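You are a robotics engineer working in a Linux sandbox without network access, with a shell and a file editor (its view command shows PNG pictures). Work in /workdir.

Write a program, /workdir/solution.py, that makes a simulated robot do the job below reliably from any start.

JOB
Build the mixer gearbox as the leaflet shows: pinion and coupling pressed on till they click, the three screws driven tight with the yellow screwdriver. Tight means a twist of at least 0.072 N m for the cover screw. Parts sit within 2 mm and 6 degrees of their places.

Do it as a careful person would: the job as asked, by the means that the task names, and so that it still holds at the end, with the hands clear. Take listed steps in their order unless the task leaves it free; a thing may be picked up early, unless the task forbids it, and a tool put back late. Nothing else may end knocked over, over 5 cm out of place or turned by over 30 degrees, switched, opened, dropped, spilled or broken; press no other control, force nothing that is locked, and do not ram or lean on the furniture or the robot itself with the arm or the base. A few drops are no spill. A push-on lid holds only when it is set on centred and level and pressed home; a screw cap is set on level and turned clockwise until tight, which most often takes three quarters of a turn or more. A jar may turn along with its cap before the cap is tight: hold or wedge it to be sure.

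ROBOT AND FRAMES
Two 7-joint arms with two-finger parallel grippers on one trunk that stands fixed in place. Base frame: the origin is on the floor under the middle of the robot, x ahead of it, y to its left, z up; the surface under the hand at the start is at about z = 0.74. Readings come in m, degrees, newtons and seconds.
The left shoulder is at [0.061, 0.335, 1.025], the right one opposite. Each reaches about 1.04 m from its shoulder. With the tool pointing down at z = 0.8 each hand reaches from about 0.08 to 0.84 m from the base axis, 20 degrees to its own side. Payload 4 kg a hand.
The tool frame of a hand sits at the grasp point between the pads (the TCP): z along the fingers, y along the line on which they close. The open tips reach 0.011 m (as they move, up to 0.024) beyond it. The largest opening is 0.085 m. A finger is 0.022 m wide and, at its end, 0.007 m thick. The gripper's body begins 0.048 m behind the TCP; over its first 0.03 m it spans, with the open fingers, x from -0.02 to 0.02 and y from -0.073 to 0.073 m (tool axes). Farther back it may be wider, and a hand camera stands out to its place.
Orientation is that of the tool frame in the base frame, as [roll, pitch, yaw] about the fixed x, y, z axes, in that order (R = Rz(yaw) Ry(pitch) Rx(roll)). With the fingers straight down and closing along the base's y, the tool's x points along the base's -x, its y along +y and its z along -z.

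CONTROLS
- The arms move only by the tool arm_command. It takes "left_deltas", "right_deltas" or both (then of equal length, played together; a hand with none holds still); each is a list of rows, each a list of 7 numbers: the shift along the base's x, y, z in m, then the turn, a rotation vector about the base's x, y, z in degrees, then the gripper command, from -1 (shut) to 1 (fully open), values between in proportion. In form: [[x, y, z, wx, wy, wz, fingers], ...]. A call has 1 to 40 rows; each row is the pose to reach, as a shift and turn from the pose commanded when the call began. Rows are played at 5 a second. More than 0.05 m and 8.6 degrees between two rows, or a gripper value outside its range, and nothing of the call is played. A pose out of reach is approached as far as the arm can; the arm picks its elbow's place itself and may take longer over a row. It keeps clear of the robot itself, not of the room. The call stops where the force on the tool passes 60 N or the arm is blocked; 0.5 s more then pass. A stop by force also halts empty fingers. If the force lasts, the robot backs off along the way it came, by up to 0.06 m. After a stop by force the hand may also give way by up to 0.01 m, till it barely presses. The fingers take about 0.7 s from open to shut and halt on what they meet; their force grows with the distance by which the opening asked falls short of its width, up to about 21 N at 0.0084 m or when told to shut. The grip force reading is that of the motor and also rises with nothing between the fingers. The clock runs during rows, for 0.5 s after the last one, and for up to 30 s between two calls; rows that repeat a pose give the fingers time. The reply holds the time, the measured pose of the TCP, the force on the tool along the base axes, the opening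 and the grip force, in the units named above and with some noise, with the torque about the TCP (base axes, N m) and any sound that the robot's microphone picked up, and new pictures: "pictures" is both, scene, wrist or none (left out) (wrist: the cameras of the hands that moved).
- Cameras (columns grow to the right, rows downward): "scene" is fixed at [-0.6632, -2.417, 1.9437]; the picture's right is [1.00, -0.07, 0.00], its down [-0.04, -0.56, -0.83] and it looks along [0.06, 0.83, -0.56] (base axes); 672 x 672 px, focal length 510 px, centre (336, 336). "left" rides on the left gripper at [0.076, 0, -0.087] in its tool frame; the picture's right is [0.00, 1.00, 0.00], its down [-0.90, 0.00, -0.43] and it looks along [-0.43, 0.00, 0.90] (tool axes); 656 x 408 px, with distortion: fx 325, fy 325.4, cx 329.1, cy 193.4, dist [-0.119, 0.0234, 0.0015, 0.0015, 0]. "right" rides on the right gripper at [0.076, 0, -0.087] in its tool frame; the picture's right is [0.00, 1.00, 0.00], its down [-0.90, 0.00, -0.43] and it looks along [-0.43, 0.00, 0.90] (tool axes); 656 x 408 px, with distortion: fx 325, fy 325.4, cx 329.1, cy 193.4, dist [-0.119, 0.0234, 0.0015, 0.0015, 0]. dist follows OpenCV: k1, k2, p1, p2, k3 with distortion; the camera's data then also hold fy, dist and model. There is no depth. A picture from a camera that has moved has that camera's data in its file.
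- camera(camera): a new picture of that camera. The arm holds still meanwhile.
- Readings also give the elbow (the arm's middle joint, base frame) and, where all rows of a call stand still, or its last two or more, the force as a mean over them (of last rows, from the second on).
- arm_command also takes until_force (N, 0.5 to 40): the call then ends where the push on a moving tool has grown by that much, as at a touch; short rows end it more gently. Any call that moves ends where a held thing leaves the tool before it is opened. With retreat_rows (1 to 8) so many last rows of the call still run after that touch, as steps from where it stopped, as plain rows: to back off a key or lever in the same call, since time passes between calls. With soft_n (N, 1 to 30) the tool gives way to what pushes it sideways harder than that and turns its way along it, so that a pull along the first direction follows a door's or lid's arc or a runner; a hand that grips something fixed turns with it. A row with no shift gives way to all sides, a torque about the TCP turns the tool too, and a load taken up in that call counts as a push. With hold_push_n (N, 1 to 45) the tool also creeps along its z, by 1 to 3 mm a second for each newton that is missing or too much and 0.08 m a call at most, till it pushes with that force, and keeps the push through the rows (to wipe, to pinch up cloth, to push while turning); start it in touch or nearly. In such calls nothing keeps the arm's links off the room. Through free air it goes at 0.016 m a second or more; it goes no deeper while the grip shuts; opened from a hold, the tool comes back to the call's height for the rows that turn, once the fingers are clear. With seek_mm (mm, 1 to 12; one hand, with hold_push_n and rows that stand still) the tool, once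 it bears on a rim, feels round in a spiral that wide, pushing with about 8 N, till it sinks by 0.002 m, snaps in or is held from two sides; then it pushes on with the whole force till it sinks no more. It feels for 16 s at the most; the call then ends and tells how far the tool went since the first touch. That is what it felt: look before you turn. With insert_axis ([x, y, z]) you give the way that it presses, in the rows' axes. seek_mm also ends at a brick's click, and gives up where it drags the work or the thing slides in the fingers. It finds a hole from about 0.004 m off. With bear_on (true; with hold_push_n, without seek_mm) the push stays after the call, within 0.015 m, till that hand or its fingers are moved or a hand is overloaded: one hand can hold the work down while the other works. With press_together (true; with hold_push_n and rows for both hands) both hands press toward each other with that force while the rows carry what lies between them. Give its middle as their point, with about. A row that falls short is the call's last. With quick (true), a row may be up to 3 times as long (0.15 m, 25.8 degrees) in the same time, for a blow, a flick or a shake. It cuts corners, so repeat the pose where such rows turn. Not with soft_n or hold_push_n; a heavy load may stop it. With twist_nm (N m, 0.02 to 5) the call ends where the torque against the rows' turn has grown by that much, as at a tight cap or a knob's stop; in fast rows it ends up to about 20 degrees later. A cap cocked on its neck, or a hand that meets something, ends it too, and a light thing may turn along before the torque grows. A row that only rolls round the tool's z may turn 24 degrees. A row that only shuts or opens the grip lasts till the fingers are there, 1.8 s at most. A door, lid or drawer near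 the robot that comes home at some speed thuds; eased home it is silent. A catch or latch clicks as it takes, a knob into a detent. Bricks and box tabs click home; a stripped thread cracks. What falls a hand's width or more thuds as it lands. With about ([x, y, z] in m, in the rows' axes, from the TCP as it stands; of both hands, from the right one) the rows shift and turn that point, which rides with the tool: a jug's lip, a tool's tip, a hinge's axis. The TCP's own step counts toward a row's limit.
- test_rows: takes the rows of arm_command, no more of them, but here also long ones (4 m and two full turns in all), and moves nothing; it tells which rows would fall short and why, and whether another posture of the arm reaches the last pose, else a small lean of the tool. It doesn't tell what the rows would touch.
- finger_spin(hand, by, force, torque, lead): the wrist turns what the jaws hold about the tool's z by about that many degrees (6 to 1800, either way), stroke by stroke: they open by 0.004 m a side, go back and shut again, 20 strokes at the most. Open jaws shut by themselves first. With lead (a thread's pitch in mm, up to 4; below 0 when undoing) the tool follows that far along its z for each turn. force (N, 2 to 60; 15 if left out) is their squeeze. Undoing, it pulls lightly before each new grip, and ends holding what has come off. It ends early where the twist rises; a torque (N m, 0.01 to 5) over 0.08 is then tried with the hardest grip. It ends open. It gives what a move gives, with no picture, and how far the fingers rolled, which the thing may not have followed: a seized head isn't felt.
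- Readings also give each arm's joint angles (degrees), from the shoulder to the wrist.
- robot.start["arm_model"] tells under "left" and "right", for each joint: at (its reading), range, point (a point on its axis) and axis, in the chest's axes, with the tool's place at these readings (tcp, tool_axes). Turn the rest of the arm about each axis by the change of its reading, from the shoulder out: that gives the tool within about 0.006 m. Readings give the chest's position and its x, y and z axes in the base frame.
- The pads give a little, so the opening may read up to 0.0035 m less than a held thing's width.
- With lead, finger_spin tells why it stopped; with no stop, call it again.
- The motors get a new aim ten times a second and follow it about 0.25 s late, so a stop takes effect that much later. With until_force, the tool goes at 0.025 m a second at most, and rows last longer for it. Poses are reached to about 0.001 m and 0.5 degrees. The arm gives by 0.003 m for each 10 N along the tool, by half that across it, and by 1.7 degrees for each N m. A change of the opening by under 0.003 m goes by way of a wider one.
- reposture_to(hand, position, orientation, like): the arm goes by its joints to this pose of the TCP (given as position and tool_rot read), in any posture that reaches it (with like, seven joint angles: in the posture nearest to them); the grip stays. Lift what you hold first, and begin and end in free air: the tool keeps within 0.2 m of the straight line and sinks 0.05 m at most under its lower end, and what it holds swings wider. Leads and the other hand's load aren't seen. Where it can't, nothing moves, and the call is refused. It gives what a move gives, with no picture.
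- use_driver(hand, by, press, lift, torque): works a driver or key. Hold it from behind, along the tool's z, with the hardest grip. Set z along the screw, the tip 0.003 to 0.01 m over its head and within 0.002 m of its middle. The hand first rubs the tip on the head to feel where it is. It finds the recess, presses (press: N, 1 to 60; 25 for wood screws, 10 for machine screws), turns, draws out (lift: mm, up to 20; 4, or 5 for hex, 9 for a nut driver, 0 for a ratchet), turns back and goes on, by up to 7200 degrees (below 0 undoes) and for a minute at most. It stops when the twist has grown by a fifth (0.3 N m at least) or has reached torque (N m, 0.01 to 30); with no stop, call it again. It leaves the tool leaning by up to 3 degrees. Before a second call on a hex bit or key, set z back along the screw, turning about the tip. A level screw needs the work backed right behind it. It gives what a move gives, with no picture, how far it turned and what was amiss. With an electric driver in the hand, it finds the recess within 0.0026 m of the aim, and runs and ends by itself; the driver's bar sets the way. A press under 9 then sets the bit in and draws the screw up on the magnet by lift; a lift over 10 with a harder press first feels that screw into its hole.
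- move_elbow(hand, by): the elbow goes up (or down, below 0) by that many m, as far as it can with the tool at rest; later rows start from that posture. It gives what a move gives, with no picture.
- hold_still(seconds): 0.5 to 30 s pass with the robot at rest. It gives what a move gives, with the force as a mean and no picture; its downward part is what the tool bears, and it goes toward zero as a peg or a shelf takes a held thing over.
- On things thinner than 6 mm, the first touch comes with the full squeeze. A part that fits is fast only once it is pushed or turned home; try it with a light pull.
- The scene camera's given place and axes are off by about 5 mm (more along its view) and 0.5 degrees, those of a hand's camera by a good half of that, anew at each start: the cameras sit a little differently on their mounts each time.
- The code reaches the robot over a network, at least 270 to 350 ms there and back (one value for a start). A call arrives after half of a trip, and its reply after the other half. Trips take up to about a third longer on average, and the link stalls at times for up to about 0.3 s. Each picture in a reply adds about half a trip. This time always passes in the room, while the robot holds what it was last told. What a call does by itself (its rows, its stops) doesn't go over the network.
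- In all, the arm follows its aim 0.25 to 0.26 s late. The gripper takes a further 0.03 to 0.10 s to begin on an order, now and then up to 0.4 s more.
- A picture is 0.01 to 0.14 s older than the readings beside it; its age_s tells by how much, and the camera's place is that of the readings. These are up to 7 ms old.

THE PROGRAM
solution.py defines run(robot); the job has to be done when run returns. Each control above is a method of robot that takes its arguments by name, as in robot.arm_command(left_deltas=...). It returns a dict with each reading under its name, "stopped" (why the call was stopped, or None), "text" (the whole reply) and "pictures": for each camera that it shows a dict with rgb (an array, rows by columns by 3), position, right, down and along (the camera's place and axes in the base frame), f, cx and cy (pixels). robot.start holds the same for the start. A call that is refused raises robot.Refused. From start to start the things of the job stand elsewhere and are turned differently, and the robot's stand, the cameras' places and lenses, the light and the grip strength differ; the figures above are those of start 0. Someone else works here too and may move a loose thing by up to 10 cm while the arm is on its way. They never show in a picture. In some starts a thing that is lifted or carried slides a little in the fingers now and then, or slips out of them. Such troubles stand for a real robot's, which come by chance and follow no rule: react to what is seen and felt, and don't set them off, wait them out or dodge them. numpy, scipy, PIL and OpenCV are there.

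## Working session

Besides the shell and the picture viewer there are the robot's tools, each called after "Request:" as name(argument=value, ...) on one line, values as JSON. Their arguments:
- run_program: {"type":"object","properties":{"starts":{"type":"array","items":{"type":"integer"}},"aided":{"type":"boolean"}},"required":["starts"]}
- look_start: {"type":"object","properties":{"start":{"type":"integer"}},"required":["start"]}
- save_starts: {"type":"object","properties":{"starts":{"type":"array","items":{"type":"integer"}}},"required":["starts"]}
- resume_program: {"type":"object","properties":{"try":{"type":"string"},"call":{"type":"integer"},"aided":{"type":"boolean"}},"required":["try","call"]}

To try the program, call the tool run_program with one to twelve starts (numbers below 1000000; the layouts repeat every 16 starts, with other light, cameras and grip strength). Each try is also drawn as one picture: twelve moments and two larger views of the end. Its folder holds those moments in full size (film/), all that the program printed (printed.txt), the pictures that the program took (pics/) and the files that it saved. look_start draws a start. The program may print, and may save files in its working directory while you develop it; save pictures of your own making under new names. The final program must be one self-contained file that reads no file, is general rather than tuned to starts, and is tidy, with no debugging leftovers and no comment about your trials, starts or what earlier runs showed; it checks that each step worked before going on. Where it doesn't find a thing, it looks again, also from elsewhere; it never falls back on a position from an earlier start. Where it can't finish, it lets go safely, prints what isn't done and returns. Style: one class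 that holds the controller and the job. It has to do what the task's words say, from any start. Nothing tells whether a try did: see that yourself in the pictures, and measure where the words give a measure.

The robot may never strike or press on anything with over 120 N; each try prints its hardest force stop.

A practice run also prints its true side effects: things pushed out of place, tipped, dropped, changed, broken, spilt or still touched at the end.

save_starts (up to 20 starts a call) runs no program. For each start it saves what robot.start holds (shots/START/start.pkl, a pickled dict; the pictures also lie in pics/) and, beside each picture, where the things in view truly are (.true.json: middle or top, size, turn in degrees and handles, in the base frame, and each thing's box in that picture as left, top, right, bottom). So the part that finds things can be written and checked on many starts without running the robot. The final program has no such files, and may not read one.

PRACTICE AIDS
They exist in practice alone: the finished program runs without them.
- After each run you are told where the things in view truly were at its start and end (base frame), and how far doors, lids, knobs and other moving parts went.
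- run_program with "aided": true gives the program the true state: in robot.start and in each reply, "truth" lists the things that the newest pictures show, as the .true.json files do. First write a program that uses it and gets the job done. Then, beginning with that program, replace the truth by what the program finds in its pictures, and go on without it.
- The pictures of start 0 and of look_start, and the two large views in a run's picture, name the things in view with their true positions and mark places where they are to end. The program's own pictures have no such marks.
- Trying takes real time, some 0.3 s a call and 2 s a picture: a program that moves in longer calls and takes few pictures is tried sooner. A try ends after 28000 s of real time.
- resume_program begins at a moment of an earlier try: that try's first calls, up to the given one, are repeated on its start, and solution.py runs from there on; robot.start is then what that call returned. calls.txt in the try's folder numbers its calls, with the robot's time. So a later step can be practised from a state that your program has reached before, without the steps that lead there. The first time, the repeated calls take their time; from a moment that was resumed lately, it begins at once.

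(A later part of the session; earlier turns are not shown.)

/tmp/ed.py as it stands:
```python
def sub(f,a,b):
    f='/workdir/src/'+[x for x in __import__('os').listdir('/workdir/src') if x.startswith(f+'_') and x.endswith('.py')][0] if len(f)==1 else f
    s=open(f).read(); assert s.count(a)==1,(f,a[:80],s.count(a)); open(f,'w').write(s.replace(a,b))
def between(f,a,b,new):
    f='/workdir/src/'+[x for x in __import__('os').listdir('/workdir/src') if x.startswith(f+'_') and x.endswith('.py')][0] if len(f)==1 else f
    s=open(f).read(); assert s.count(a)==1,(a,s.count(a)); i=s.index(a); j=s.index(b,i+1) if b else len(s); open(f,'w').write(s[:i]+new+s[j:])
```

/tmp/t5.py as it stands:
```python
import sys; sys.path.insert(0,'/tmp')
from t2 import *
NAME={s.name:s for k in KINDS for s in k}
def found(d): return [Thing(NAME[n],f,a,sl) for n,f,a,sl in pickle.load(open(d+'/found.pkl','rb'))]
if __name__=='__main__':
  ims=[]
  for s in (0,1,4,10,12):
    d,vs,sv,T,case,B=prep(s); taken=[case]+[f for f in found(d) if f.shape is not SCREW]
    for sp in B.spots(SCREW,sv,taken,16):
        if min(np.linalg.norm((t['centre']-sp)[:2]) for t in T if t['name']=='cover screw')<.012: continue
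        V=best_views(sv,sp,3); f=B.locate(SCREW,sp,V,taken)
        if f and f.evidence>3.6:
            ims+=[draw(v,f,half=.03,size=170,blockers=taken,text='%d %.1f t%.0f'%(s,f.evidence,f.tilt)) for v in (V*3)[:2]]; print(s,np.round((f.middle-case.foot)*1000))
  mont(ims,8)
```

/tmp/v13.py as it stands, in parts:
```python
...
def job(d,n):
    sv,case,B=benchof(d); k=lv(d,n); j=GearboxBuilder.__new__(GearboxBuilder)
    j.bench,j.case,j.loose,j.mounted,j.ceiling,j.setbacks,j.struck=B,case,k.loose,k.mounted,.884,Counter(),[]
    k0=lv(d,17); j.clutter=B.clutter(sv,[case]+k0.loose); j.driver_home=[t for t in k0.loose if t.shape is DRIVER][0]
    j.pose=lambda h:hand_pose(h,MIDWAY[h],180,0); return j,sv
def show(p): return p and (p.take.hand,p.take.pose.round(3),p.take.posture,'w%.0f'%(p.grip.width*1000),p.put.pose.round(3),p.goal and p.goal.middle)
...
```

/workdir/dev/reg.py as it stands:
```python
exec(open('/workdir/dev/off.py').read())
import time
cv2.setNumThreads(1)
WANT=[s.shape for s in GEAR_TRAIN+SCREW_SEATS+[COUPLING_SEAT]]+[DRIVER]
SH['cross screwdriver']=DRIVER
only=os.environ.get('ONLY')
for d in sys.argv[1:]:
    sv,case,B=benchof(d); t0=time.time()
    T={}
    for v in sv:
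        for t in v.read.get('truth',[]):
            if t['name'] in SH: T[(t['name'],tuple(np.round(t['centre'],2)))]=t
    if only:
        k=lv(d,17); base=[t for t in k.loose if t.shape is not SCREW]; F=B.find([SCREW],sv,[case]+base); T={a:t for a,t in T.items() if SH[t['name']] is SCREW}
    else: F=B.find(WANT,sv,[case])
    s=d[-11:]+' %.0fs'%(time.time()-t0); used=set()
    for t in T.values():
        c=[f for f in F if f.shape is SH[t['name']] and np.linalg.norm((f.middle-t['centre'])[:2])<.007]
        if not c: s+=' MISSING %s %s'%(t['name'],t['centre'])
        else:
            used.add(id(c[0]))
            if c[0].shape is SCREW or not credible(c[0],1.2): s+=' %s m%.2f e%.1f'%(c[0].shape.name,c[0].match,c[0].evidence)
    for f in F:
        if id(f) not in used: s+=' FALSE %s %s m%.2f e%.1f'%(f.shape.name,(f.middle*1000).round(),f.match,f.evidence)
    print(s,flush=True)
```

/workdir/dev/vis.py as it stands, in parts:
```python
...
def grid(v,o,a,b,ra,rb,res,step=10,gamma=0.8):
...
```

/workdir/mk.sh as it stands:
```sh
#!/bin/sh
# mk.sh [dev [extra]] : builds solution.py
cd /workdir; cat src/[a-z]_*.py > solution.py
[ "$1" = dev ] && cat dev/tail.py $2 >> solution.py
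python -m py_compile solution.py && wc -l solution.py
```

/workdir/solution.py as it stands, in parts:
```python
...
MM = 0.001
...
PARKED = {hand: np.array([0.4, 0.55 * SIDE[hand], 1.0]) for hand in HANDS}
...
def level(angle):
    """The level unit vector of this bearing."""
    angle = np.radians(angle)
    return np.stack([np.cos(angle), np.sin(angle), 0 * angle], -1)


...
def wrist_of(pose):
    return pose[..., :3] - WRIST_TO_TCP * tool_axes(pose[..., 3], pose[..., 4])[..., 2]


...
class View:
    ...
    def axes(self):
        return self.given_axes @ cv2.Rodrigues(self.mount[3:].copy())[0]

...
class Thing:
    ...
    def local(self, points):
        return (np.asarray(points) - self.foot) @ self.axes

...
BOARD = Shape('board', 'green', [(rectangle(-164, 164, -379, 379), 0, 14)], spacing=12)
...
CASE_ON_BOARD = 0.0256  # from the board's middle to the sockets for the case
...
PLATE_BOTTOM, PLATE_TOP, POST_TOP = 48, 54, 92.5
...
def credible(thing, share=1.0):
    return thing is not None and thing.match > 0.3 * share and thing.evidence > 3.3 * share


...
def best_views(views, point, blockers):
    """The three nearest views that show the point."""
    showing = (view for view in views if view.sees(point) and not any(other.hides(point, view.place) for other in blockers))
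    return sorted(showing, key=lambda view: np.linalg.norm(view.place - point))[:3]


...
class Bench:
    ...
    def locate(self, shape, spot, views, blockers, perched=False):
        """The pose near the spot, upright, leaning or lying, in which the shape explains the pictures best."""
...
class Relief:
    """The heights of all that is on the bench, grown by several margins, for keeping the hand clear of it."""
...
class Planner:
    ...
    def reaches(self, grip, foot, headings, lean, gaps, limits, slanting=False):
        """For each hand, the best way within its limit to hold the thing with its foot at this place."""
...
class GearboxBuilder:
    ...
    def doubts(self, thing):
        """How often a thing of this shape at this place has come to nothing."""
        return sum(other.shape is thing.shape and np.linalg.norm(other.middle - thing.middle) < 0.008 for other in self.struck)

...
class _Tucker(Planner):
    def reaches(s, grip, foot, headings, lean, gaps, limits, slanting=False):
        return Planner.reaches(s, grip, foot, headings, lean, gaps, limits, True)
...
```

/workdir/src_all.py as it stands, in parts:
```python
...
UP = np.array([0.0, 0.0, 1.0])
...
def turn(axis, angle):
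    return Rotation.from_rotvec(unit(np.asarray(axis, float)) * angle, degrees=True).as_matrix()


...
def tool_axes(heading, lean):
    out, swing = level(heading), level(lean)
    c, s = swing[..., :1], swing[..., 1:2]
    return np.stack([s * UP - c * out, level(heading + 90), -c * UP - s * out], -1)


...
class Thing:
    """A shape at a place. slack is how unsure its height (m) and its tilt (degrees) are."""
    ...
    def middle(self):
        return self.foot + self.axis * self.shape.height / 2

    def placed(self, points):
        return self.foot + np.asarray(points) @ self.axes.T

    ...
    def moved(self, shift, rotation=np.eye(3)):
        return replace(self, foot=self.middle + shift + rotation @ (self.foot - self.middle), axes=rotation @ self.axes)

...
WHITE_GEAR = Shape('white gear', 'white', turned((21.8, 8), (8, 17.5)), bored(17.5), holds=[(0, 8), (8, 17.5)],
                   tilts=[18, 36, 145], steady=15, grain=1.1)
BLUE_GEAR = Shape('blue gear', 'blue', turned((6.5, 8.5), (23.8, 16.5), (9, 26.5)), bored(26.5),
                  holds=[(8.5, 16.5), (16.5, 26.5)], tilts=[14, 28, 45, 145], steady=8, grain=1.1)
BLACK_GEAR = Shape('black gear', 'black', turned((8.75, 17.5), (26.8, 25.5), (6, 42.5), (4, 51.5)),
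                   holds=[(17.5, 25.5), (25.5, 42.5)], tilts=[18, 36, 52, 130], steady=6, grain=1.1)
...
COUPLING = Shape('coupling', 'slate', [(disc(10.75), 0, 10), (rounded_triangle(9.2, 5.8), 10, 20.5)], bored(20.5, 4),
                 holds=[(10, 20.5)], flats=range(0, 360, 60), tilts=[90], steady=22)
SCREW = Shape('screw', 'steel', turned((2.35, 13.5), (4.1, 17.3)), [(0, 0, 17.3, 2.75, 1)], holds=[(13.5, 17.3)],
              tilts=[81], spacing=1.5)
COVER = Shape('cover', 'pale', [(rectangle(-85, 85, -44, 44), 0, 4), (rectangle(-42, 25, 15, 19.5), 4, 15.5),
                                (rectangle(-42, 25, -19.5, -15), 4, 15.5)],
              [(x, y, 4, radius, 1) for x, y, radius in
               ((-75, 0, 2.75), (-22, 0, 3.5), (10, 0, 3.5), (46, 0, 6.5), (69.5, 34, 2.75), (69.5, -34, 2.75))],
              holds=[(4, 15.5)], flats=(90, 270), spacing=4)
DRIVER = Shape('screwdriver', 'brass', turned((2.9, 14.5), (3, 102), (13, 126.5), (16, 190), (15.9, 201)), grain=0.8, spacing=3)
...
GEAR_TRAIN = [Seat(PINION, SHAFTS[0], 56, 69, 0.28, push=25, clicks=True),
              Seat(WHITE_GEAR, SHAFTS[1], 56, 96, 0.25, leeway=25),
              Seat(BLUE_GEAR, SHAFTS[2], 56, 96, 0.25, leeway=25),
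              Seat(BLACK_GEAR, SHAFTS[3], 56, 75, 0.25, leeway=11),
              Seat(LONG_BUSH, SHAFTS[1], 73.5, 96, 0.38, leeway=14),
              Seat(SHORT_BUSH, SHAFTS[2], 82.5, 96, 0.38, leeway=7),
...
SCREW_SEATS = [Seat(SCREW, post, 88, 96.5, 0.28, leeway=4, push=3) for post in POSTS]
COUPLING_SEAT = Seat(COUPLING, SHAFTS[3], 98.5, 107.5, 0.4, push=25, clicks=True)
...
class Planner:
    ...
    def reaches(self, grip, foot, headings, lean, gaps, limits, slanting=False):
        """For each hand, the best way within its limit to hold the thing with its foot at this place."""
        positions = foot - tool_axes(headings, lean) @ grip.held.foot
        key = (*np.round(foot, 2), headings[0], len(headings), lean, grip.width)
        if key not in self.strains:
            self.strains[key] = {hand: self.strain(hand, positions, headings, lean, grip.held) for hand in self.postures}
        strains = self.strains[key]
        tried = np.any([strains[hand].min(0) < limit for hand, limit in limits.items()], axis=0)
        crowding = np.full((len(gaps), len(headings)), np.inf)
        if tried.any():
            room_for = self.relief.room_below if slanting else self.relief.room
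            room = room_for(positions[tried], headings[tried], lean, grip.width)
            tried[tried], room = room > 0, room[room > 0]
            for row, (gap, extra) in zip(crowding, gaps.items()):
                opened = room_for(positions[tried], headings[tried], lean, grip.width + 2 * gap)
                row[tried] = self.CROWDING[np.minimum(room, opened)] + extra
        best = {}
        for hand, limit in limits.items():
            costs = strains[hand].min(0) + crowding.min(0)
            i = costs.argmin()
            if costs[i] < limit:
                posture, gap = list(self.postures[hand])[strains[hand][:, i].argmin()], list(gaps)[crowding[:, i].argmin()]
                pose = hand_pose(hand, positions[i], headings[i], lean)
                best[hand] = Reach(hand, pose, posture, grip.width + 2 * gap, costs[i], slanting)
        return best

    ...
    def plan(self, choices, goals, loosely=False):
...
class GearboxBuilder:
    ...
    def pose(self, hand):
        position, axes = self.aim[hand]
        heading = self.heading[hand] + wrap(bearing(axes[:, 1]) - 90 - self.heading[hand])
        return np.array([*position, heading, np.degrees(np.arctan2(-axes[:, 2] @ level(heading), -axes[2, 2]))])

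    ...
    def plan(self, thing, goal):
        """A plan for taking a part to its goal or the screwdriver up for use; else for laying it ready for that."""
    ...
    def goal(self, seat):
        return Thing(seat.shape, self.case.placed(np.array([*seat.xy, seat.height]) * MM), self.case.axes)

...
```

View /tmp/a.png

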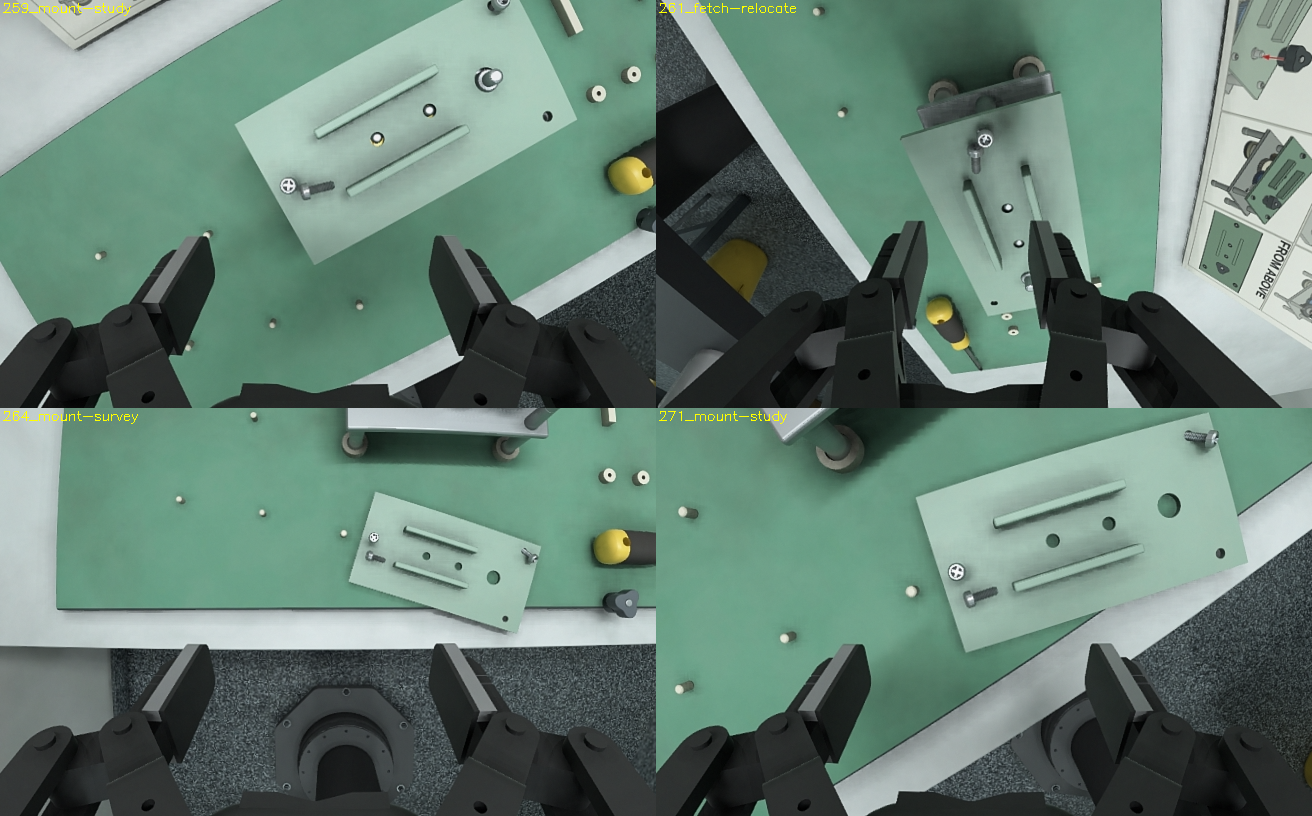

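```bash
cd /workdir; cat > /tmp/e4.py <<'E'
exec(open('/tmp/ed.py').read())
sub('f','''            room = room_for(positions[tried], headings[tried], lean, grip.width)
''','''            closed = grip.width if grip.width > 0.01 else 0  # nothing but a screw may be between the fingers that take it
            room = room_for(positions[tried], headings[tried], lean, closed)
''')
sub('d','tilts=[18, 36, 145], steady=15','tilts=[18, 36, 90, 145, 180], steady=15')
sub('d','tilts=[14, 28, 45, 145], steady=8','tilts=[14, 28, 45, 90, 145, 180], steady=8')
sub('d','flats=range(0, 360, 60), tilts=[90]','flats=range(0, 360, 60), tilts=[90, 180]')
E
python /tmp/e4.py; cat > /tmp/a7.py <<'E'
exec(open('/tmp/v13.py').read().split("if __name__")[0])
d='runs/029_start50'; j,sv=job(d,261)
t=[t for t in j.loose if t.shape is SCREW and t.middle[2]>.84][0]; print((t.middle-j.case.foot)*1000,t.axis)
t0=time.time()
try: pl=j.plan(t,j.goal(SCREW_SEATS[2])); print(show(pl),pl.take.slanting,pl.grip.pitch,pl.grip.held.foot,time.time()-t0)
except Crowded as e: print(e,time.time()-t0)
j,sv=job(d,17); j.loose=[q for q in j.loose if q.shape in (COVER,DRIVER)]
for shape,seat in ((WHITE_GEAR,GEAR_TRAIN[1]),(BLUE_GEAR,GEAR_TRAIN[2]),(BLACK_GEAR,GEAR_TRAIN[3]),(COUPLING,COUPLING_SEAT)):
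  for tilt in shape.tilts:
    if tilt<80: continue
    s=''
    for h in (0,70,140,210,280):
        t=Thing(shape,np.array([.6,.15,.8]),turn(UP,h)@turn([0,1,0],tilt-1)); t=t.moved(UP*(j.bench.top-t.placed(shape.corners)[:,2].min())); t0=time.time()
        try:
            pl=j.plan(t,j.goal(seat)); ax=tool_axes(*pl.put.pose[3:])@pl.grip.held.axis
            s+=' %s%.0f->%.0f t%.0f (%.0fs)'%('S' if pl.take.slanting else '',pl.take.pose[4],pl.put.pose[4],np.degrees(np.arccos(ax[2])),time.time()-t0)
        except Crowded: s+=' none'
    print(shape.name,tilt,s,flush=True)
E
python /tmp/a7.py > /tmp/a7.txt 2>&1 & python dev/reg.py runs/026_start3{2,3,4,5,6} ; wait; cat /tmp/a7.txt
```

```text
026_start32 53s screw m0.45 e6.0 screw m0.39 e4.9 screw m0.41 e5.3
026_start33 50s screw m0.52 e7.3 screw m0.47 e6.3 screw m0.44 e5.8
026_start34 48s screw m0.42 e5.3 screw m0.45 e5.8 screw m0.40 e5.0 FALSE screw [ 711. -307.  758.] m0.29 e2.4
026_start35 49s screw m0.48 e6.3 screw m0.46 e6.0 screw m0.46 e6.2 FALSE screw [ 649. -294.  758.] m0.33 e3.8 FALSE screw [ 585. -287.  759.] m0.26 e2.6
026_start36 58s screw m0.49 e6.6 screw m0.48 e5.5 screw m0.40 e5.0
[-8.9751 62.0443 99.6661] [0.2669 0.9514 0.1534]
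('left', array([ 0.68 ,  0.009,  0.879, 74.327, 10.   ]), (0, False), 'w8', array([  0.539,  -0.004,   0.783, 180.   ,  10.   ]), array([ 0.5441, -0.0044,  0.7634])) False 0 [0.0002 0.     0.0264] 5.397715091705322
white gear 90  -10->65 t14 (3s) -20->65 t4 (5s) -20->65 t4 (3s) -20->65 t4 (4s) -20->65 t4 (4s)
white gear 145  -20->65 t59 (1s) -30->65 t49 (1s) -30->65 t49 (1s) -30->65 t49 (1s) -30->65 t49 (2s)
white gear 180  -20->65 t94 (1s) -30->65 t84 (1s) -30->65 t84 (1s) -30->65 t84 (1s) -30->65 t84 (1s)
/tmp/a7.py:16: RuntimeWarning: invalid value encountered in arccos
  s+=' %s%.0f->%.0f t%.0f (%.0fs)'%('S' if pl.take.slanting else '',pl.take.pose[4],pl.put.pose[4],np.degrees(np.arccos(ax[2])),time.time()-t0)
blue gear 90  -20->65 t4 (2s) -30->59 tnan (2s) -25->64 t0 (2s) -25->64 tnan (2s) -25->64 t0 (2s)
blue gear 145  -20->65 t59 (1s) -30->65 t49 (2s) -30->65 t49 (1s) -30->65 t49 (1s) -30->65 t49 (2s)
blue gear 180  -20->65 t94 (1s) -30->65 t84 (2s) -30->65 t84 (2s) -30->65 t84 (1s) -30->65 t84 (1s)
black gear 130  -20->65 t44 (1s) -30->65 t34 (1s) -30->65 t34 (1s) -30->65 t34 (1s) -30->65 t34 (1s)
coupling 90  -15->65 t9 (2s) -30->59 tnan (2s) -25->64 t0 (1s) -30->59 tnan (2s) -30->59 tnan (2s)
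coupling 180  -20->65 t94 (1s) -30->65 t84 (1s) -30->65 t84 (1s) -30->65 t84 (1s) -30->65 t84 (1s)
```

```bash
cd /workdir; ./mk.sh dev dev/x1.py; cat dev/x1.py; timeout 500 python dev/mock.py 6 2>&1 | tail -8; ./mk.sh; python -m pyflakes solution.py 2>&1 | head; awk 'length>130{c++} length>140{d++} END{print c,d}' solution.py; python - <<'E'
import re
s=open('/workdir/solution.py').read()
for n in set(re.findall(r'def (\w+)',s))|set(re.findall(r'^\s*([A-Z_]{2,})\b.*=',s,re.M)):
    if len(re.findall(r'\b'+n+r'\b',s))<2: print('unused',n)
E
grep -n -i -E 'truth|trial|start [0-9]|debug|open\(|pickle' solution.py
```

```text
2161 solution.py

Dev.ATTEMPTS = 6
Trouble: the blue gear is not in the fingers as it should be.
Trouble: the long bush is not in the fingers as it should be.
Trouble: the screwdriver is not in the fingers as it should be.
Trouble: the screwdriver is not in the fingers as it should be.
Trouble: the arm cannot change its posture.
Trouble: the arm cannot change its posture.
Trouble: the screwdriver is not in the fingers as it should be.
The gearbox is built.
2069 solution.py
python3.13: No module named pyflakes
9 1
unused run
955:    def trial(values):
961:        holes = post_holes(trial(values))
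969:    return replace(trial(values), evidence=len(sightings)) if enough else None
```

```bash
cd /workdir; sed -i 's/\btrial(/adjusted(/g' src/e_find.py; ./mk.sh; awk 'length>130{print FNR": "$0}' solution.py
```

```text
2069 solution.py
913:             fits = [[self.locate(shape, spot, best_views(views, spot, taken), taken, perched) for spot in spots] for shape in shapes]
1029:         return tuple(np.clip(((points[..., i] - self.grid[0, 0, i]) / MM + 0.5).astype(int), 0, self.grid.shape[i] - 1) for i in (0, 1))
1042:         return Relief(self.bench, [thing for thing in things if thing.middle[2] < self.bench.top + PLATE_BOTTOM * MM], self.clutter)
1143:             ledge = np.hypot(*shape.corners[shape.corners[:, 2] <= low + 1e-6, :2].T).max() > width / 2 + 1.5 * MM + 0.004 * (shape is COUPLING)
1151:                 if contact * (high - low) < 2.5 * MM or ledge and squared.local(position + pad @ axes.T)[:, 2].min() < low + 1.2 * MM:
1234:         apart = np.min([np.linalg.norm((points - PARKED[other])[:, :2], axis=1) for points in (positions, wrist_of(poses))], axis=0)
1283:         found = self.reaches(grip, foot, headings, lean - spare, self.PUTTING, {hand: limit - extra for hand, limit in limits.items()})
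1599:                 board = Thing(BOARD, self.case.foot - CASE_ON_BOARD * level(yaw) - BOARD.height * UP, self.case.axes @ turn(UP, 90))
1641:             things = [thing for thing in self.loose + perched if thing.shape is shape and (credible(thing) or self.doubts(thing) < 2)]
```

```bash
cd /workdir; cat > /tmp/e5.py <<'E'
exec(open('/tmp/ed.py').read())
sub('e','''            fits = [[self.locate(shape, spot, best_views(views, spot, taken), taken, perched) for spot in spots] for shape in shapes]''',
'''            fits = [[self.locate(shape, spot, best_views(views, spot, taken), taken, perched) for spot in spots]
                    for shape in shapes]''')
sub('f','''        return tuple(np.clip(((points[..., i] - self.grid[0, 0, i]) / MM + 0.5).astype(int), 0, self.grid.shape[i] - 1) for i in (0, 1))''',
'''        return tuple(np.clip(((points[..., i] - self.grid[0, 0, i]) / MM + 0.5).astype(int), 0, self.grid.shape[i] - 1)
                     for i in (0, 1))''')
sub('f','''        return Relief(self.bench, [thing for thing in things if thing.middle[2] < self.bench.top + PLATE_BOTTOM * MM], self.clutter)''',
'''        low = [thing for thing in things if thing.middle[2] < self.bench.top + PLATE_BOTTOM * MM]
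        return Relief(self.bench, low, self.clutter)''')
sub('f','''            ledge = np.hypot(*shape.corners[shape.corners[:, 2] <= low + 1e-6, :2].T).max() > width / 2 + 1.5 * MM + 0.004 * (shape is COUPLING)
''','''            base_radius = np.hypot(*shape.corners[shape.corners[:, 2] <= low + 1e-6, :2].T).max()
            ledge = shape is not COUPLING and base_radius > width / 2 + 1.5 * MM
''')
sub('f','''                if contact * (high - low) < 2.5 * MM or ledge and squared.local(position + pad @ axes.T)[:, 2].min() < low + 1.2 * MM:
''','''                fouling = ledge and squared.local(position + pad @ axes.T)[:, 2].min() < low + 1.2 * MM
                if fouling or contact * (high - low) < 2.5 * MM:
''')
sub('f','''        apart = np.min([np.linalg.norm((points - PARKED[other])[:, :2], axis=1) for points in (positions, wrist_of(poses))], axis=0)''',
'''        apart = np.linalg.norm((np.stack([positions, wrist_of(poses)]) - PARKED[other])[..., :2], axis=-1).min(0)''')
sub('f','''        found = self.reaches(grip, foot, headings, lean - spare, self.PUTTING, {hand: limit - extra for hand, limit in limits.items()})''',
'''        limits = {hand: limit - extra for hand, limit in limits.items()}
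        found = self.reaches(grip, foot, headings, lean - spare, self.PUTTING, limits)''')
sub('g','''                board = Thing(BOARD, self.case.foot - CASE_ON_BOARD * level(yaw) - BOARD.height * UP, self.case.axes @ turn(UP, 90))
''','''                foot = self.case.foot - CASE_ON_BOARD * level(yaw) - BOARD.height * UP
                board = Thing(BOARD, foot, self.case.axes @ turn(UP, 90))
''')
sub('g','''            things = [thing for thing in self.loose + perched if thing.shape is shape and (credible(thing) or self.doubts(thing) < 2)]''',
'''            things = [thing for thing in self.loose + perched
                      if thing.shape is shape and (credible(thing) or self.doubts(thing) < 2)]''')
E
python /tmp/e5.py; ./mk.sh dev dev/x1.py; timeout 500 python dev/mock.py 6 2>&1 | tail -3; ./mk.sh; cp solution.py /tmp/final_a.py
```

```text
2169 solution.py
Trouble: the screwdriver is not in the fingers as it should be.
Trouble: the fingers did not close on the coupling.
The gearbox is built.
2077 solution.py
```

Request:
run_program(starts=[1008,1009,1010,1011,1012,1013,1014,1015,1016,1017,1018,1023])

```text
start 1008: the program did not end by itself; ended at 659 s after 268 calls; force stops 0; side effects: none; picture: runs/030_start1008/film.png
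truly, at the start (base frame, m): white gear middle [0.492, 0.011, 0.763], turned 68.0 degrees; blue gear middle [0.468, 0.285, 0.767], turned 115.0 degrees; black gear middle [0.583, 0.326, 0.78], turned -118.0 degrees; long bush middle [0.734, -0.055, 0.763], turned -89.0 degrees; ball bearing middle [0.43, 0.074, 0.745], turned -72.0 degrees; gearbox cover middle [0.641, -0.235, 0.772], turned 13.0 degrees; brass pinion middle [0.568, -0.083, 0.763], turned -55.0 degrees; cover screw middle [0.765, -0.139, 0.763], turned 7.0 degrees; cover screw middle [0.515, 0.065, 0.763], turned 179.0 degrees; cover screw middle [0.76, -0.204, 0.763], turned 28.0 degrees; drive coupling middle [0.462, 0.153, 0.764], turned 168.0 degrees; cross screwdriver middle [0.51, -0.265, 0.769], turned -90.0 degrees; gear case middle [0.64, 0.0, 0.802], turned -90.0 degrees; green work board middle [0.615, 0.0, 0.752], turned -90.0 degrees
truly, at the end (base frame, m): black gear middle [0.64, -0.047, 0.836], turned -178.0 degrees; gearbox cover middle [0.64, -0.001, 0.855], turned -90.0 degrees; cover screw middle [0.765, -0.139, 0.763], turned 7.0 degrees; cover screw middle [0.64, 0.074, 0.851], turned 179.0 degrees; cover screw middle [0.674, -0.07, 0.851], turned 28.0 degrees; drive coupling middle [0.462, 0.153, 0.764], turned 168.0 degrees; gear case middle [0.64, -0.001, 0.802], turned -90.0 degrees; green work board middle [0.615, 0.0, 0.752], turned -90.0 degrees; leaflet middle [0.903, -0.073, 0.873], turned -91.0 degrees; cross screwdriver middle [0.51, -0.265, 0.769], turned -90.0 degrees

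start 1009: the program ran to its end; ended at 2519 s after 1059 calls; force stops 0; side effects: none; picture: runs/030_start1009/film.png
truly, at the start (base frame, m): white gear middle [0.676, 0.207, 0.763], turned -105.0 degrees; blue gear middle [0.401, 0.262, 0.767], turned -85.0 degrees; black gear middle [0.651, 0.306, 0.78], turned -29.0 degrees; long bush middle [0.589, 0.399, 0.763], turned -45.0 degrees; short bush middle [0.394, -0.112, 0.746], turned -90.0 degrees; ball bearing middle [0.5, 0.251, 0.759], turned 25.0 degrees; gearbox cover middle [0.653, -0.185, 0.772], turned 12.0 degrees; brass pinion middle [0.547, 0.387, 0.763], turned 39.0 degrees; cover screw middle [0.541, 0.171, 0.763], turned 23.0 degrees; cover screw middle [0.696, -0.033, 0.763], turned -176.0 degrees; cover screw middle [0.469, -0.091, 0.763], turned -51.0 degrees; drive coupling middle [0.505, 0.126, 0.764], turned 53.0 degrees; cross screwdriver middle [0.46, -0.215, 0.769], turned -90.0 degrees; gear case middle [0.59, 0.05, 0.802], turned -90.0 degrees; green work board middle [0.565, 0.05, 0.752], turned -90.0 degrees
truly, at the end (base frame, m): gearbox cover middle [0.589, 0.05, 0.855], turned -90.0 degrees; brass pinion middle [0.589, 0.102, 0.819], turned 98.0 degrees; cover screw middle [0.589, 0.125, 0.846], turned -17.0 degrees; drive coupling middle [0.588, 0.006, 0.863], turned 110.0 degrees; cross screwdriver middle [0.461, -0.217, 0.769], turned -91.0 degrees
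The gearbox is built.

start 1010: the program ran to its end; ended at 2540 s after 1087 calls; force stops 0; side effects: none; picture: runs/030_start1010/film.png
truly, at the start (base frame, m): white gear middle [0.485, -0.02, 0.757], turned -83.0 degrees; blue gear middle [0.534, 0.143, 0.767], turned 10.0 degrees; black gear middle [0.764, 0.241, 0.78], turned 99.0 degrees; long bush middle [0.773, 0.187, 0.763], turned 152.0 degrees; short bush middle [0.619, -0.16, 0.759], turned 176.0 degrees; ball bearing middle [0.646, -0.409, 0.759], turned 47.0 degrees; gearbox cover middle [0.75, -0.277, 0.772], turned -64.0 degrees; brass pinion middle [0.701, 0.299, 0.763], turned 36.0 degrees; cover screw middle [0.811, -0.064, 0.763], turned 42.0 degrees; cover screw middle [0.53, -0.058, 0.763], turned -170.0 degrees; cover screw middle [0.537, -0.166, 0.763], turned 124.0 degrees; drive coupling middle [0.508, -0.241, 0.764], turned -41.0 degrees; cross screwdriver middle [0.56, -0.315, 0.769], turned -90.0 degrees; gear case middle [0.69, -0.05, 0.802], turned -90.0 degrees; green work board middle [0.665, -0.05, 0.752], turned -90.0 degrees
truly, at the end (base frame, m): gearbox cover middle [0.69, -0.05, 0.855], turned -90.0 degrees; brass pinion middle [0.689, 0.002, 0.819], turned -14.0 degrees; cover screw middle [0.689, 0.025, 0.846], turned 123.0 degrees; cross screwdriver middle [0.562, -0.314, 0.769], turned -91.0 degrees
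The gearbox is built.

start 1011: the program ran to its end; ended at 2813 s after 978 calls; force stops 0; side effects: none; picture: runs/030_start1011/film.png
truly, at the start (base frame, m): white gear middle [0.504, 0.177, 0.763], turned 28.0 degrees; blue gear middle [0.673, 0.049, 0.767], turned -100.0 degrees; black gear middle [0.712, 0.135, 0.78], turned 146.0 degrees; long bush middle [0.571, 0.011, 0.763], turned -99.0 degrees; short bush middle [0.533, 0.226, 0.759], turned -168.0 degrees; ball bearing middle [0.504, 0.008, 0.759], turned -103.0 degrees; gearbox cover middle [0.702, -0.343, 0.772], turned -117.0 degrees; brass pinion middle [0.582, 0.06, 0.763], turned 18.0 degrees; cover screw middle [0.747, -0.081, 0.763], turned 31.0 degrees; cover screw middle [0.46, -0.063, 0.763], turned -30.0 degrees; cover screw middle [0.459, -0.092, 0.763], turned -96.0 degrees; drive coupling middle [0.743, -0.124, 0.764], turned -164.0 degrees; cross screwdriver middle [0.51, -0.365, 0.769], turned -90.0 degrees; gear case middle [0.64, -0.1, 0.802], turned -90.0 degrees; green work board middle [0.615, -0.1, 0.752], turned -90.0 degrees
truly, at the end (base frame, m): gearbox cover middle [0.639, -0.099, 0.855], turned -90.0 degrees; brass pinion middle [0.639, -0.047, 0.819], turned 8.0 degrees; cover screw middle [0.639, -0.024, 0.846], turned -59.0 degrees; drive coupling middle [0.638, -0.144, 0.863], turned 130.0 degrees; cross screwdriver middle [0.513, -0.371, 0.769], turned -91.0 degrees
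The gearbox is built.

start 1012: the program ran to its end; ended at 3531 s after 1168 calls; force stops 0; side effects: none; picture: runs/030_start1012/film.png
truly, at the start (base frame, m): white gear middle [0.713, 0.274, 0.763], turned -152.0 degrees; blue gear middle [0.431, 0.102, 0.767], turned -127.0 degrees; black gear middle [0.522, 0.316, 0.78], turned 36.0 degrees; long bush middle [0.598, -0.113, 0.763], turned 37.0 degrees; short bush middle [0.405, -0.194, 0.759], turned 102.0 degrees; ball bearing middle [0.725, -0.026, 0.759], turned -150.0 degrees; gearbox cover middle [0.625, -0.23, 0.772], turned -90.0 degrees; brass pinion middle [0.605, 0.319, 0.763], turned 179.0 degrees; cover screw middle [0.504, -0.146, 0.763], turned 178.0 degrees; cover screw middle [0.39, -0.082, 0.743], turned -84.0 degrees; cover screw middle [0.714, -0.152, 0.763], turned 91.0 degrees; drive coupling middle [0.365, 0.048, 0.75], turned -104.0 degrees; gear case middle [0.59, 0.0, 0.802], turned -90.0 degrees; cross screwdriver middle [0.46, -0.265, 0.769], turned -90.0 degrees; green work board middle [0.565, 0.0, 0.752], turned -90.0 degrees
truly, at the end (base frame, m): black gear middle [0.589, -0.045, 0.836], turned -22.0 degrees; gearbox cover middle [0.59, 0.001, 0.855], turned -90.0 degrees; cross screwdriver middle [0.463, -0.27, 0.769], turned -91.0 degrees
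Trouble: the fingers did not close on the bearing.
Trouble: the move was stopped: stopped in row 3 (right hand): the held thing left the tool; the commanded pose is now the measured one.
Trouble: the coupling was not found.
Not done: mounting the coupling, laying the screwdriver back.

start 1013: the program ran to its end; ended at 2577 s after 1096 calls; force stops 0; side effects: none; picture: runs/030_start1013/film.png
truly, at the start (base frame, m): white gear middle [0.394, 0.08, 0.76], turned 159.0 degrees; blue gear middle [0.71, 0.13, 0.767], turned 62.0 degrees; black gear middle [0.418, 0.275, 0.78], turned -145.0 degrees; long bush middle [0.419, -0.225, 0.763], turned -41.0 degrees; short bush middle [0.688, 0.03, 0.759], turned -77.0 degrees; gearbox cover middle [0.619, -0.275, 0.772], turned -86.0 degrees; brass pinion middle [0.639, 0.356, 0.763], turned 47.0 degrees; cover screw middle [0.581, -0.113, 0.763], turned -138.0 degrees; cover screw middle [0.471, -0.075, 0.763], turned -6.0 degrees; cover screw middle [0.425, -0.178, 0.763], turned 116.0 degrees; drive coupling middle [0.376, -0.144, 0.75], turned 86.0 degrees; cross screwdriver middle [0.46, -0.265, 0.769], turned -90.0 degrees; gear case middle [0.59, 0.0, 0.802], turned -90.0 degrees; green work board middle [0.565, 0.0, 0.752], turned -90.0 degrees
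truly, at the end (base frame, m): gearbox cover middle [0.589, 0.0, 0.855], turned -90.0 degrees; cover screw middle [0.589, 0.076, 0.846], turned -44.0 degrees; drive coupling middle [0.587, -0.046, 0.863], turned -180.0 degrees; cross screwdriver middle [0.462, -0.252, 0.769], turned -91.0 degrees
The gearbox is built.

start 1014: the program ran to its end; ended at 3023 s after 1210 calls; force stops 0; side effects: gear coupling on the floor; picture: runs/030_start1014/film.png
truly, at the start (base frame, m): white gear middle [0.561, 0.143, 0.763], turned -111.0 degrees; blue gear middle [0.736, 0.042, 0.767], turned 178.0 degrees; black gear middle [0.79, -0.119, 0.78], turned -168.0 degrees; long bush middle [0.489, 0.094, 0.746], turned 90.0 degrees; short bush middle [0.815, 0.023, 0.759], turned 70.0 degrees; ball bearing middle [0.519, 0.002, 0.759], turned 5.0 degrees; gearbox cover middle [0.753, -0.379, 0.771], turned 13.0 degrees; brass pinion middle [0.586, -0.053, 0.763], turned 71.0 degrees; cover screw middle [0.496, -0.145, 0.749], turned 26.0 degrees; cover screw middle [0.539, -0.102, 0.763], turned 33.0 degrees; cover screw middle [0.701, -0.216, 0.763], turned -162.0 degrees; drive coupling middle [0.504, -0.304, 0.764], turned 158.0 degrees; cross screwdriver middle [0.56, -0.365, 0.769], turned -90.0 degrees; gear case middle [0.69, -0.1, 0.802], turned -90.0 degrees; green work board middle [0.665, -0.1, 0.752], turned -90.0 degrees
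truly, at the end (base frame, m): gearbox cover middle [0.689, -0.1, 0.855], turned -90.0 degrees; drive coupling middle [0.228, -0.045, 0.01], turned 111.0 degrees; cross screwdriver middle [0.562, -0.357, 0.762], turned -92.0 degrees
Trouble: the move was stopped: stopped in row 1 (right hand): the held thing left the tool; the commanded pose is now the measured one.
Trouble: the move was stopped: stopped in row 10 (right hand): the held thing left the tool; the commanded pose is now the measured one.
Trouble: the coupling was not found.
Not done: mounting the coupling, laying the screwdriver back.

start 1015: the program ran to its end; ended at 1685 s after 519 calls; force stops 0; side effects: none; picture: runs/030_start1015/film.png
truly, at the start (base frame, m): white gear middle [0.463, 0.122, 0.763], turned -162.0 degrees; blue gear middle [0.383, 0.261, 0.754], turned 110.0 degrees; black gear middle [0.703, 0.271, 0.78], turned 65.0 degrees; long bush middle [0.691, -0.077, 0.763], turned 162.0 degrees; short bush middle [0.575, 0.299, 0.759], turned 154.0 degrees; ball bearing middle [0.408, -0.004, 0.759], turned -112.0 degrees; gearbox cover middle [0.625, -0.13, 0.772], turned -90.0 degrees; brass pinion middle [0.506, 0.213, 0.763], turned 38.0 degrees; cover screw middle [0.54, -0.013, 0.763], turned -168.0 degrees; cover screw middle [0.376, 0.034, 0.749], turned 110.0 degrees; cover screw middle [0.498, -0.16, 0.763], turned -105.0 degrees; drive coupling middle [0.7, -0.028, 0.764], turned 0.0 degrees; cross screwdriver middle [0.46, -0.165, 0.769], turned -90.0 degrees; gear case middle [0.59, 0.1, 0.802], turned -90.0 degrees; green work board middle [0.565, 0.1, 0.752], turned -90.0 degrees
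truly, at the end (base frame, m): gearbox cover middle [0.59, 0.099, 0.855], turned -90.0 degrees
Trouble: the blue gear is not where it was seen.
Trouble: the screw is not in the fingers as it should be.
Trouble: the screw was not found.
Not done: mounting the screw, driving the screws tight, mounting the coupling, laying the screwdriver back.

start 1016: the program ran to its end; ended at 3208 s after 1314 calls; force stops 0; side effects: none; picture: runs/030_start1016/film.png
truly, at the start (base frame, m): white gear middle [0.282, 0.004, 0.756], turned -164.0 degrees; blue gear middle [0.59, 0.177, 0.767], turned -63.0 degrees; black gear middle [0.275, 0.14, 0.765], turned 19.0 degrees; long bush middle [0.618, -0.084, 0.763], turned -145.0 degrees; short bush middle [0.399, -0.047, 0.759], turned -179.0 degrees; ball bearing middle [0.45, -0.21, 0.759], turned 92.0 degrees; gearbox cover middle [0.512, -0.238, 0.772], turned 32.0 degrees; brass pinion middle [0.552, 0.114, 0.763], turned 70.0 degrees; cover screw middle [0.32, -0.137, 0.763], turned -167.0 degrees; cover screw middle [0.584, -0.12, 0.763], turned -169.0 degrees; cover screw middle [0.302, -0.061, 0.763], turned -112.0 degrees; drive coupling middle [0.454, 0.068, 0.764], turned -79.0 degrees; gear case middle [0.49, -0.05, 0.802], turned -90.0 degrees; green work board middle [0.465, -0.05, 0.752], turned -90.0 degrees; cross screwdriver middle [0.36, -0.315, 0.769], turned -90.0 degrees; leaflet middle [0.795, -0.095, 0.873], turned -101.0 degrees
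truly, at the end (base frame, m): gearbox cover middle [0.491, -0.083, 0.855], turned -90.0 degrees; drive coupling middle [0.494, -0.103, 0.861], turned -87.0 degrees; cross screwdriver middle [0.362, -0.306, 0.769], turned -91.0 degrees
Trouble: the move was stopped: stopped in row 4 (right hand): the held thing left the tool; the commanded pose is now the measured one.
Trouble: the coupling was not found.
Not done: mounting the coupling, laying the screwdriver back.

start 1017: the program ran to its end; ended at 3280 s after 1098 calls; force stops 0; side effects: none; picture: runs/030_start1017/film.png
truly, at the start (base frame, m): white gear middle [0.333, 0.01, 0.756], turned 16.0 degrees; blue gear middle [0.371, 0.277, 0.767], turned -10.0 degrees; black gear middle [0.605, 0.129, 0.78], turned 168.0 degrees; long bush middle [0.503, 0.323, 0.763], turned 59.0 degrees; short bush middle [0.463, 0.09, 0.759], turned 171.0 degrees; ball bearing middle [0.65, 0.209, 0.759], turned 30.0 degrees; gearbox cover middle [0.601, -0.215, 0.769], turned 175.0 degrees; brass pinion middle [0.365, 0.108, 0.763], turned 171.0 degrees; cover screw middle [0.411, -0.054, 0.763], turned -65.0 degrees; cover screw middle [0.387, -0.081, 0.763], turned -45.0 degrees; cover screw middle [0.347, -0.179, 0.749], turned -145.0 degrees; drive coupling middle [0.453, -0.236, 0.764], turned -179.0 degrees; gear case middle [0.54, 0.0, 0.802], turned -90.0 degrees; cross screwdriver middle [0.41, -0.265, 0.769], turned -90.0 degrees; green work board middle [0.515, 0.0, 0.752], turned -90.0 degrees
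truly, at the end (base frame, m): blue gear middle [0.54, -0.01, 0.823], turned 39.0 degrees; black gear middle [0.54, -0.046, 0.836], turned -110.0 degrees; gearbox cover middle [0.539, 0.0, 0.855], turned -90.0 degrees; brass pinion middle [0.54, 0.052, 0.819], turned 151.0 degrees; cover screw middle [0.54, 0.075, 0.846], turned -104.0 degrees; drive coupling middle [0.539, -0.044, 0.863], turned 119.0 degrees; cross screwdriver middle [0.411, -0.248, 0.769], turned -91.0 degrees
The gearbox is built.

start 1018: the program ran to its end; ended at 2395 s after 1057 calls; force stops 0; side effects: none; picture: runs/030_start1018/film.png
truly, at the start (base frame, m): white gear middle [0.355, 0.2, 0.763], turned -180.0 degrees; blue gear middle [0.357, 0.295, 0.767], turned -103.0 degrees; black gear middle [0.454, 0.33, 0.78], turned 77.0 degrees; long bush middle [0.559, 0.143, 0.763], turned -131.0 degrees; short bush middle [0.552, -0.076, 0.759], turned 63.0 degrees; ball bearing middle [0.464, 0.173, 0.759], turned -168.0 degrees; gearbox cover middle [0.565, -0.262, 0.768], turned -96.0 degrees; brass pinion middle [0.575, 0.043, 0.763], turned -21.0 degrees; cover screw middle [0.357, 0.048, 0.763], turned 77.0 degrees; cover screw middle [0.338, -0.085, 0.763], turned -85.0 degrees; cover screw middle [0.389, 0.061, 0.763], turned -51.0 degrees; drive coupling middle [0.406, -0.201, 0.764], turned -94.0 degrees; gear case middle [0.49, 0.05, 0.802], turned -90.0 degrees; green work board middle [0.465, 0.05, 0.752], turned -90.0 degrees; cross screwdriver middle [0.36, -0.215, 0.769], turned -90.0 degrees; leaflet middle [0.767, 0.082, 0.873], turned -96.0 degrees
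truly, at the end (base frame, m): gearbox cover middle [0.489, 0.05, 0.855], turned -90.0 degrees; brass pinion middle [0.489, 0.102, 0.819], turned -71.0 degrees; cover screw middle [0.489, 0.125, 0.846], turned 54.0 degrees; cross screwdriver middle [0.364, -0.199, 0.769], turned -91.0 degrees
The gearbox is built.

start 1023: the program ran to its end; ended at 3125 s after 1045 calls; force stops 0; side effects: none; picture: runs/030_start1023/film.png
truly, at the start (base frame, m): white gear middle [0.65, 0.109, 0.763], turned -109.0 degrees; blue gear middle [0.515, 0.088, 0.767], turned -155.0 degrees; black gear middle [0.521, -0.003, 0.78], turned 124.0 degrees; long bush middle [0.718, 0.219, 0.763], turned 140.0 degrees; short bush middle [0.6, 0.092, 0.759], turned -137.0 degrees; ball bearing middle [0.603, 0.006, 0.759], turned 37.0 degrees; gearbox cover middle [0.725, -0.33, 0.772], turned -90.0 degrees; brass pinion middle [0.593, -0.218, 0.763], turned -131.0 degrees; cover screw middle [0.675, 0.016, 0.763], turned 133.0 degrees; cover screw middle [0.749, -0.213, 0.763], turned 143.0 degrees; cover screw middle [0.811, -0.367, 0.763], turned -14.0 degrees; drive coupling middle [0.793, -0.03, 0.764], turned 42.0 degrees; cross screwdriver middle [0.56, -0.365, 0.769], turned -90.0 degrees; gear case middle [0.69, -0.1, 0.802], turned -90.0 degrees; green work board middle [0.665, -0.1, 0.752], turned -90.0 degrees
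truly, at the end (base frame, m): gearbox cover middle [0.69, -0.1, 0.855], turned -91.0 degrees; brass pinion middle [0.69, -0.048, 0.819], turned 159.0 degrees; cover screw middle [0.69, -0.025, 0.846], turned 134.0 degrees; drive coupling middle [0.692, -0.146, 0.863], turned 10.0 degrees; cross screwdriver middle [0.556, -0.366, 0.769], turned -90.0 degrees
The gearbox is built.
```

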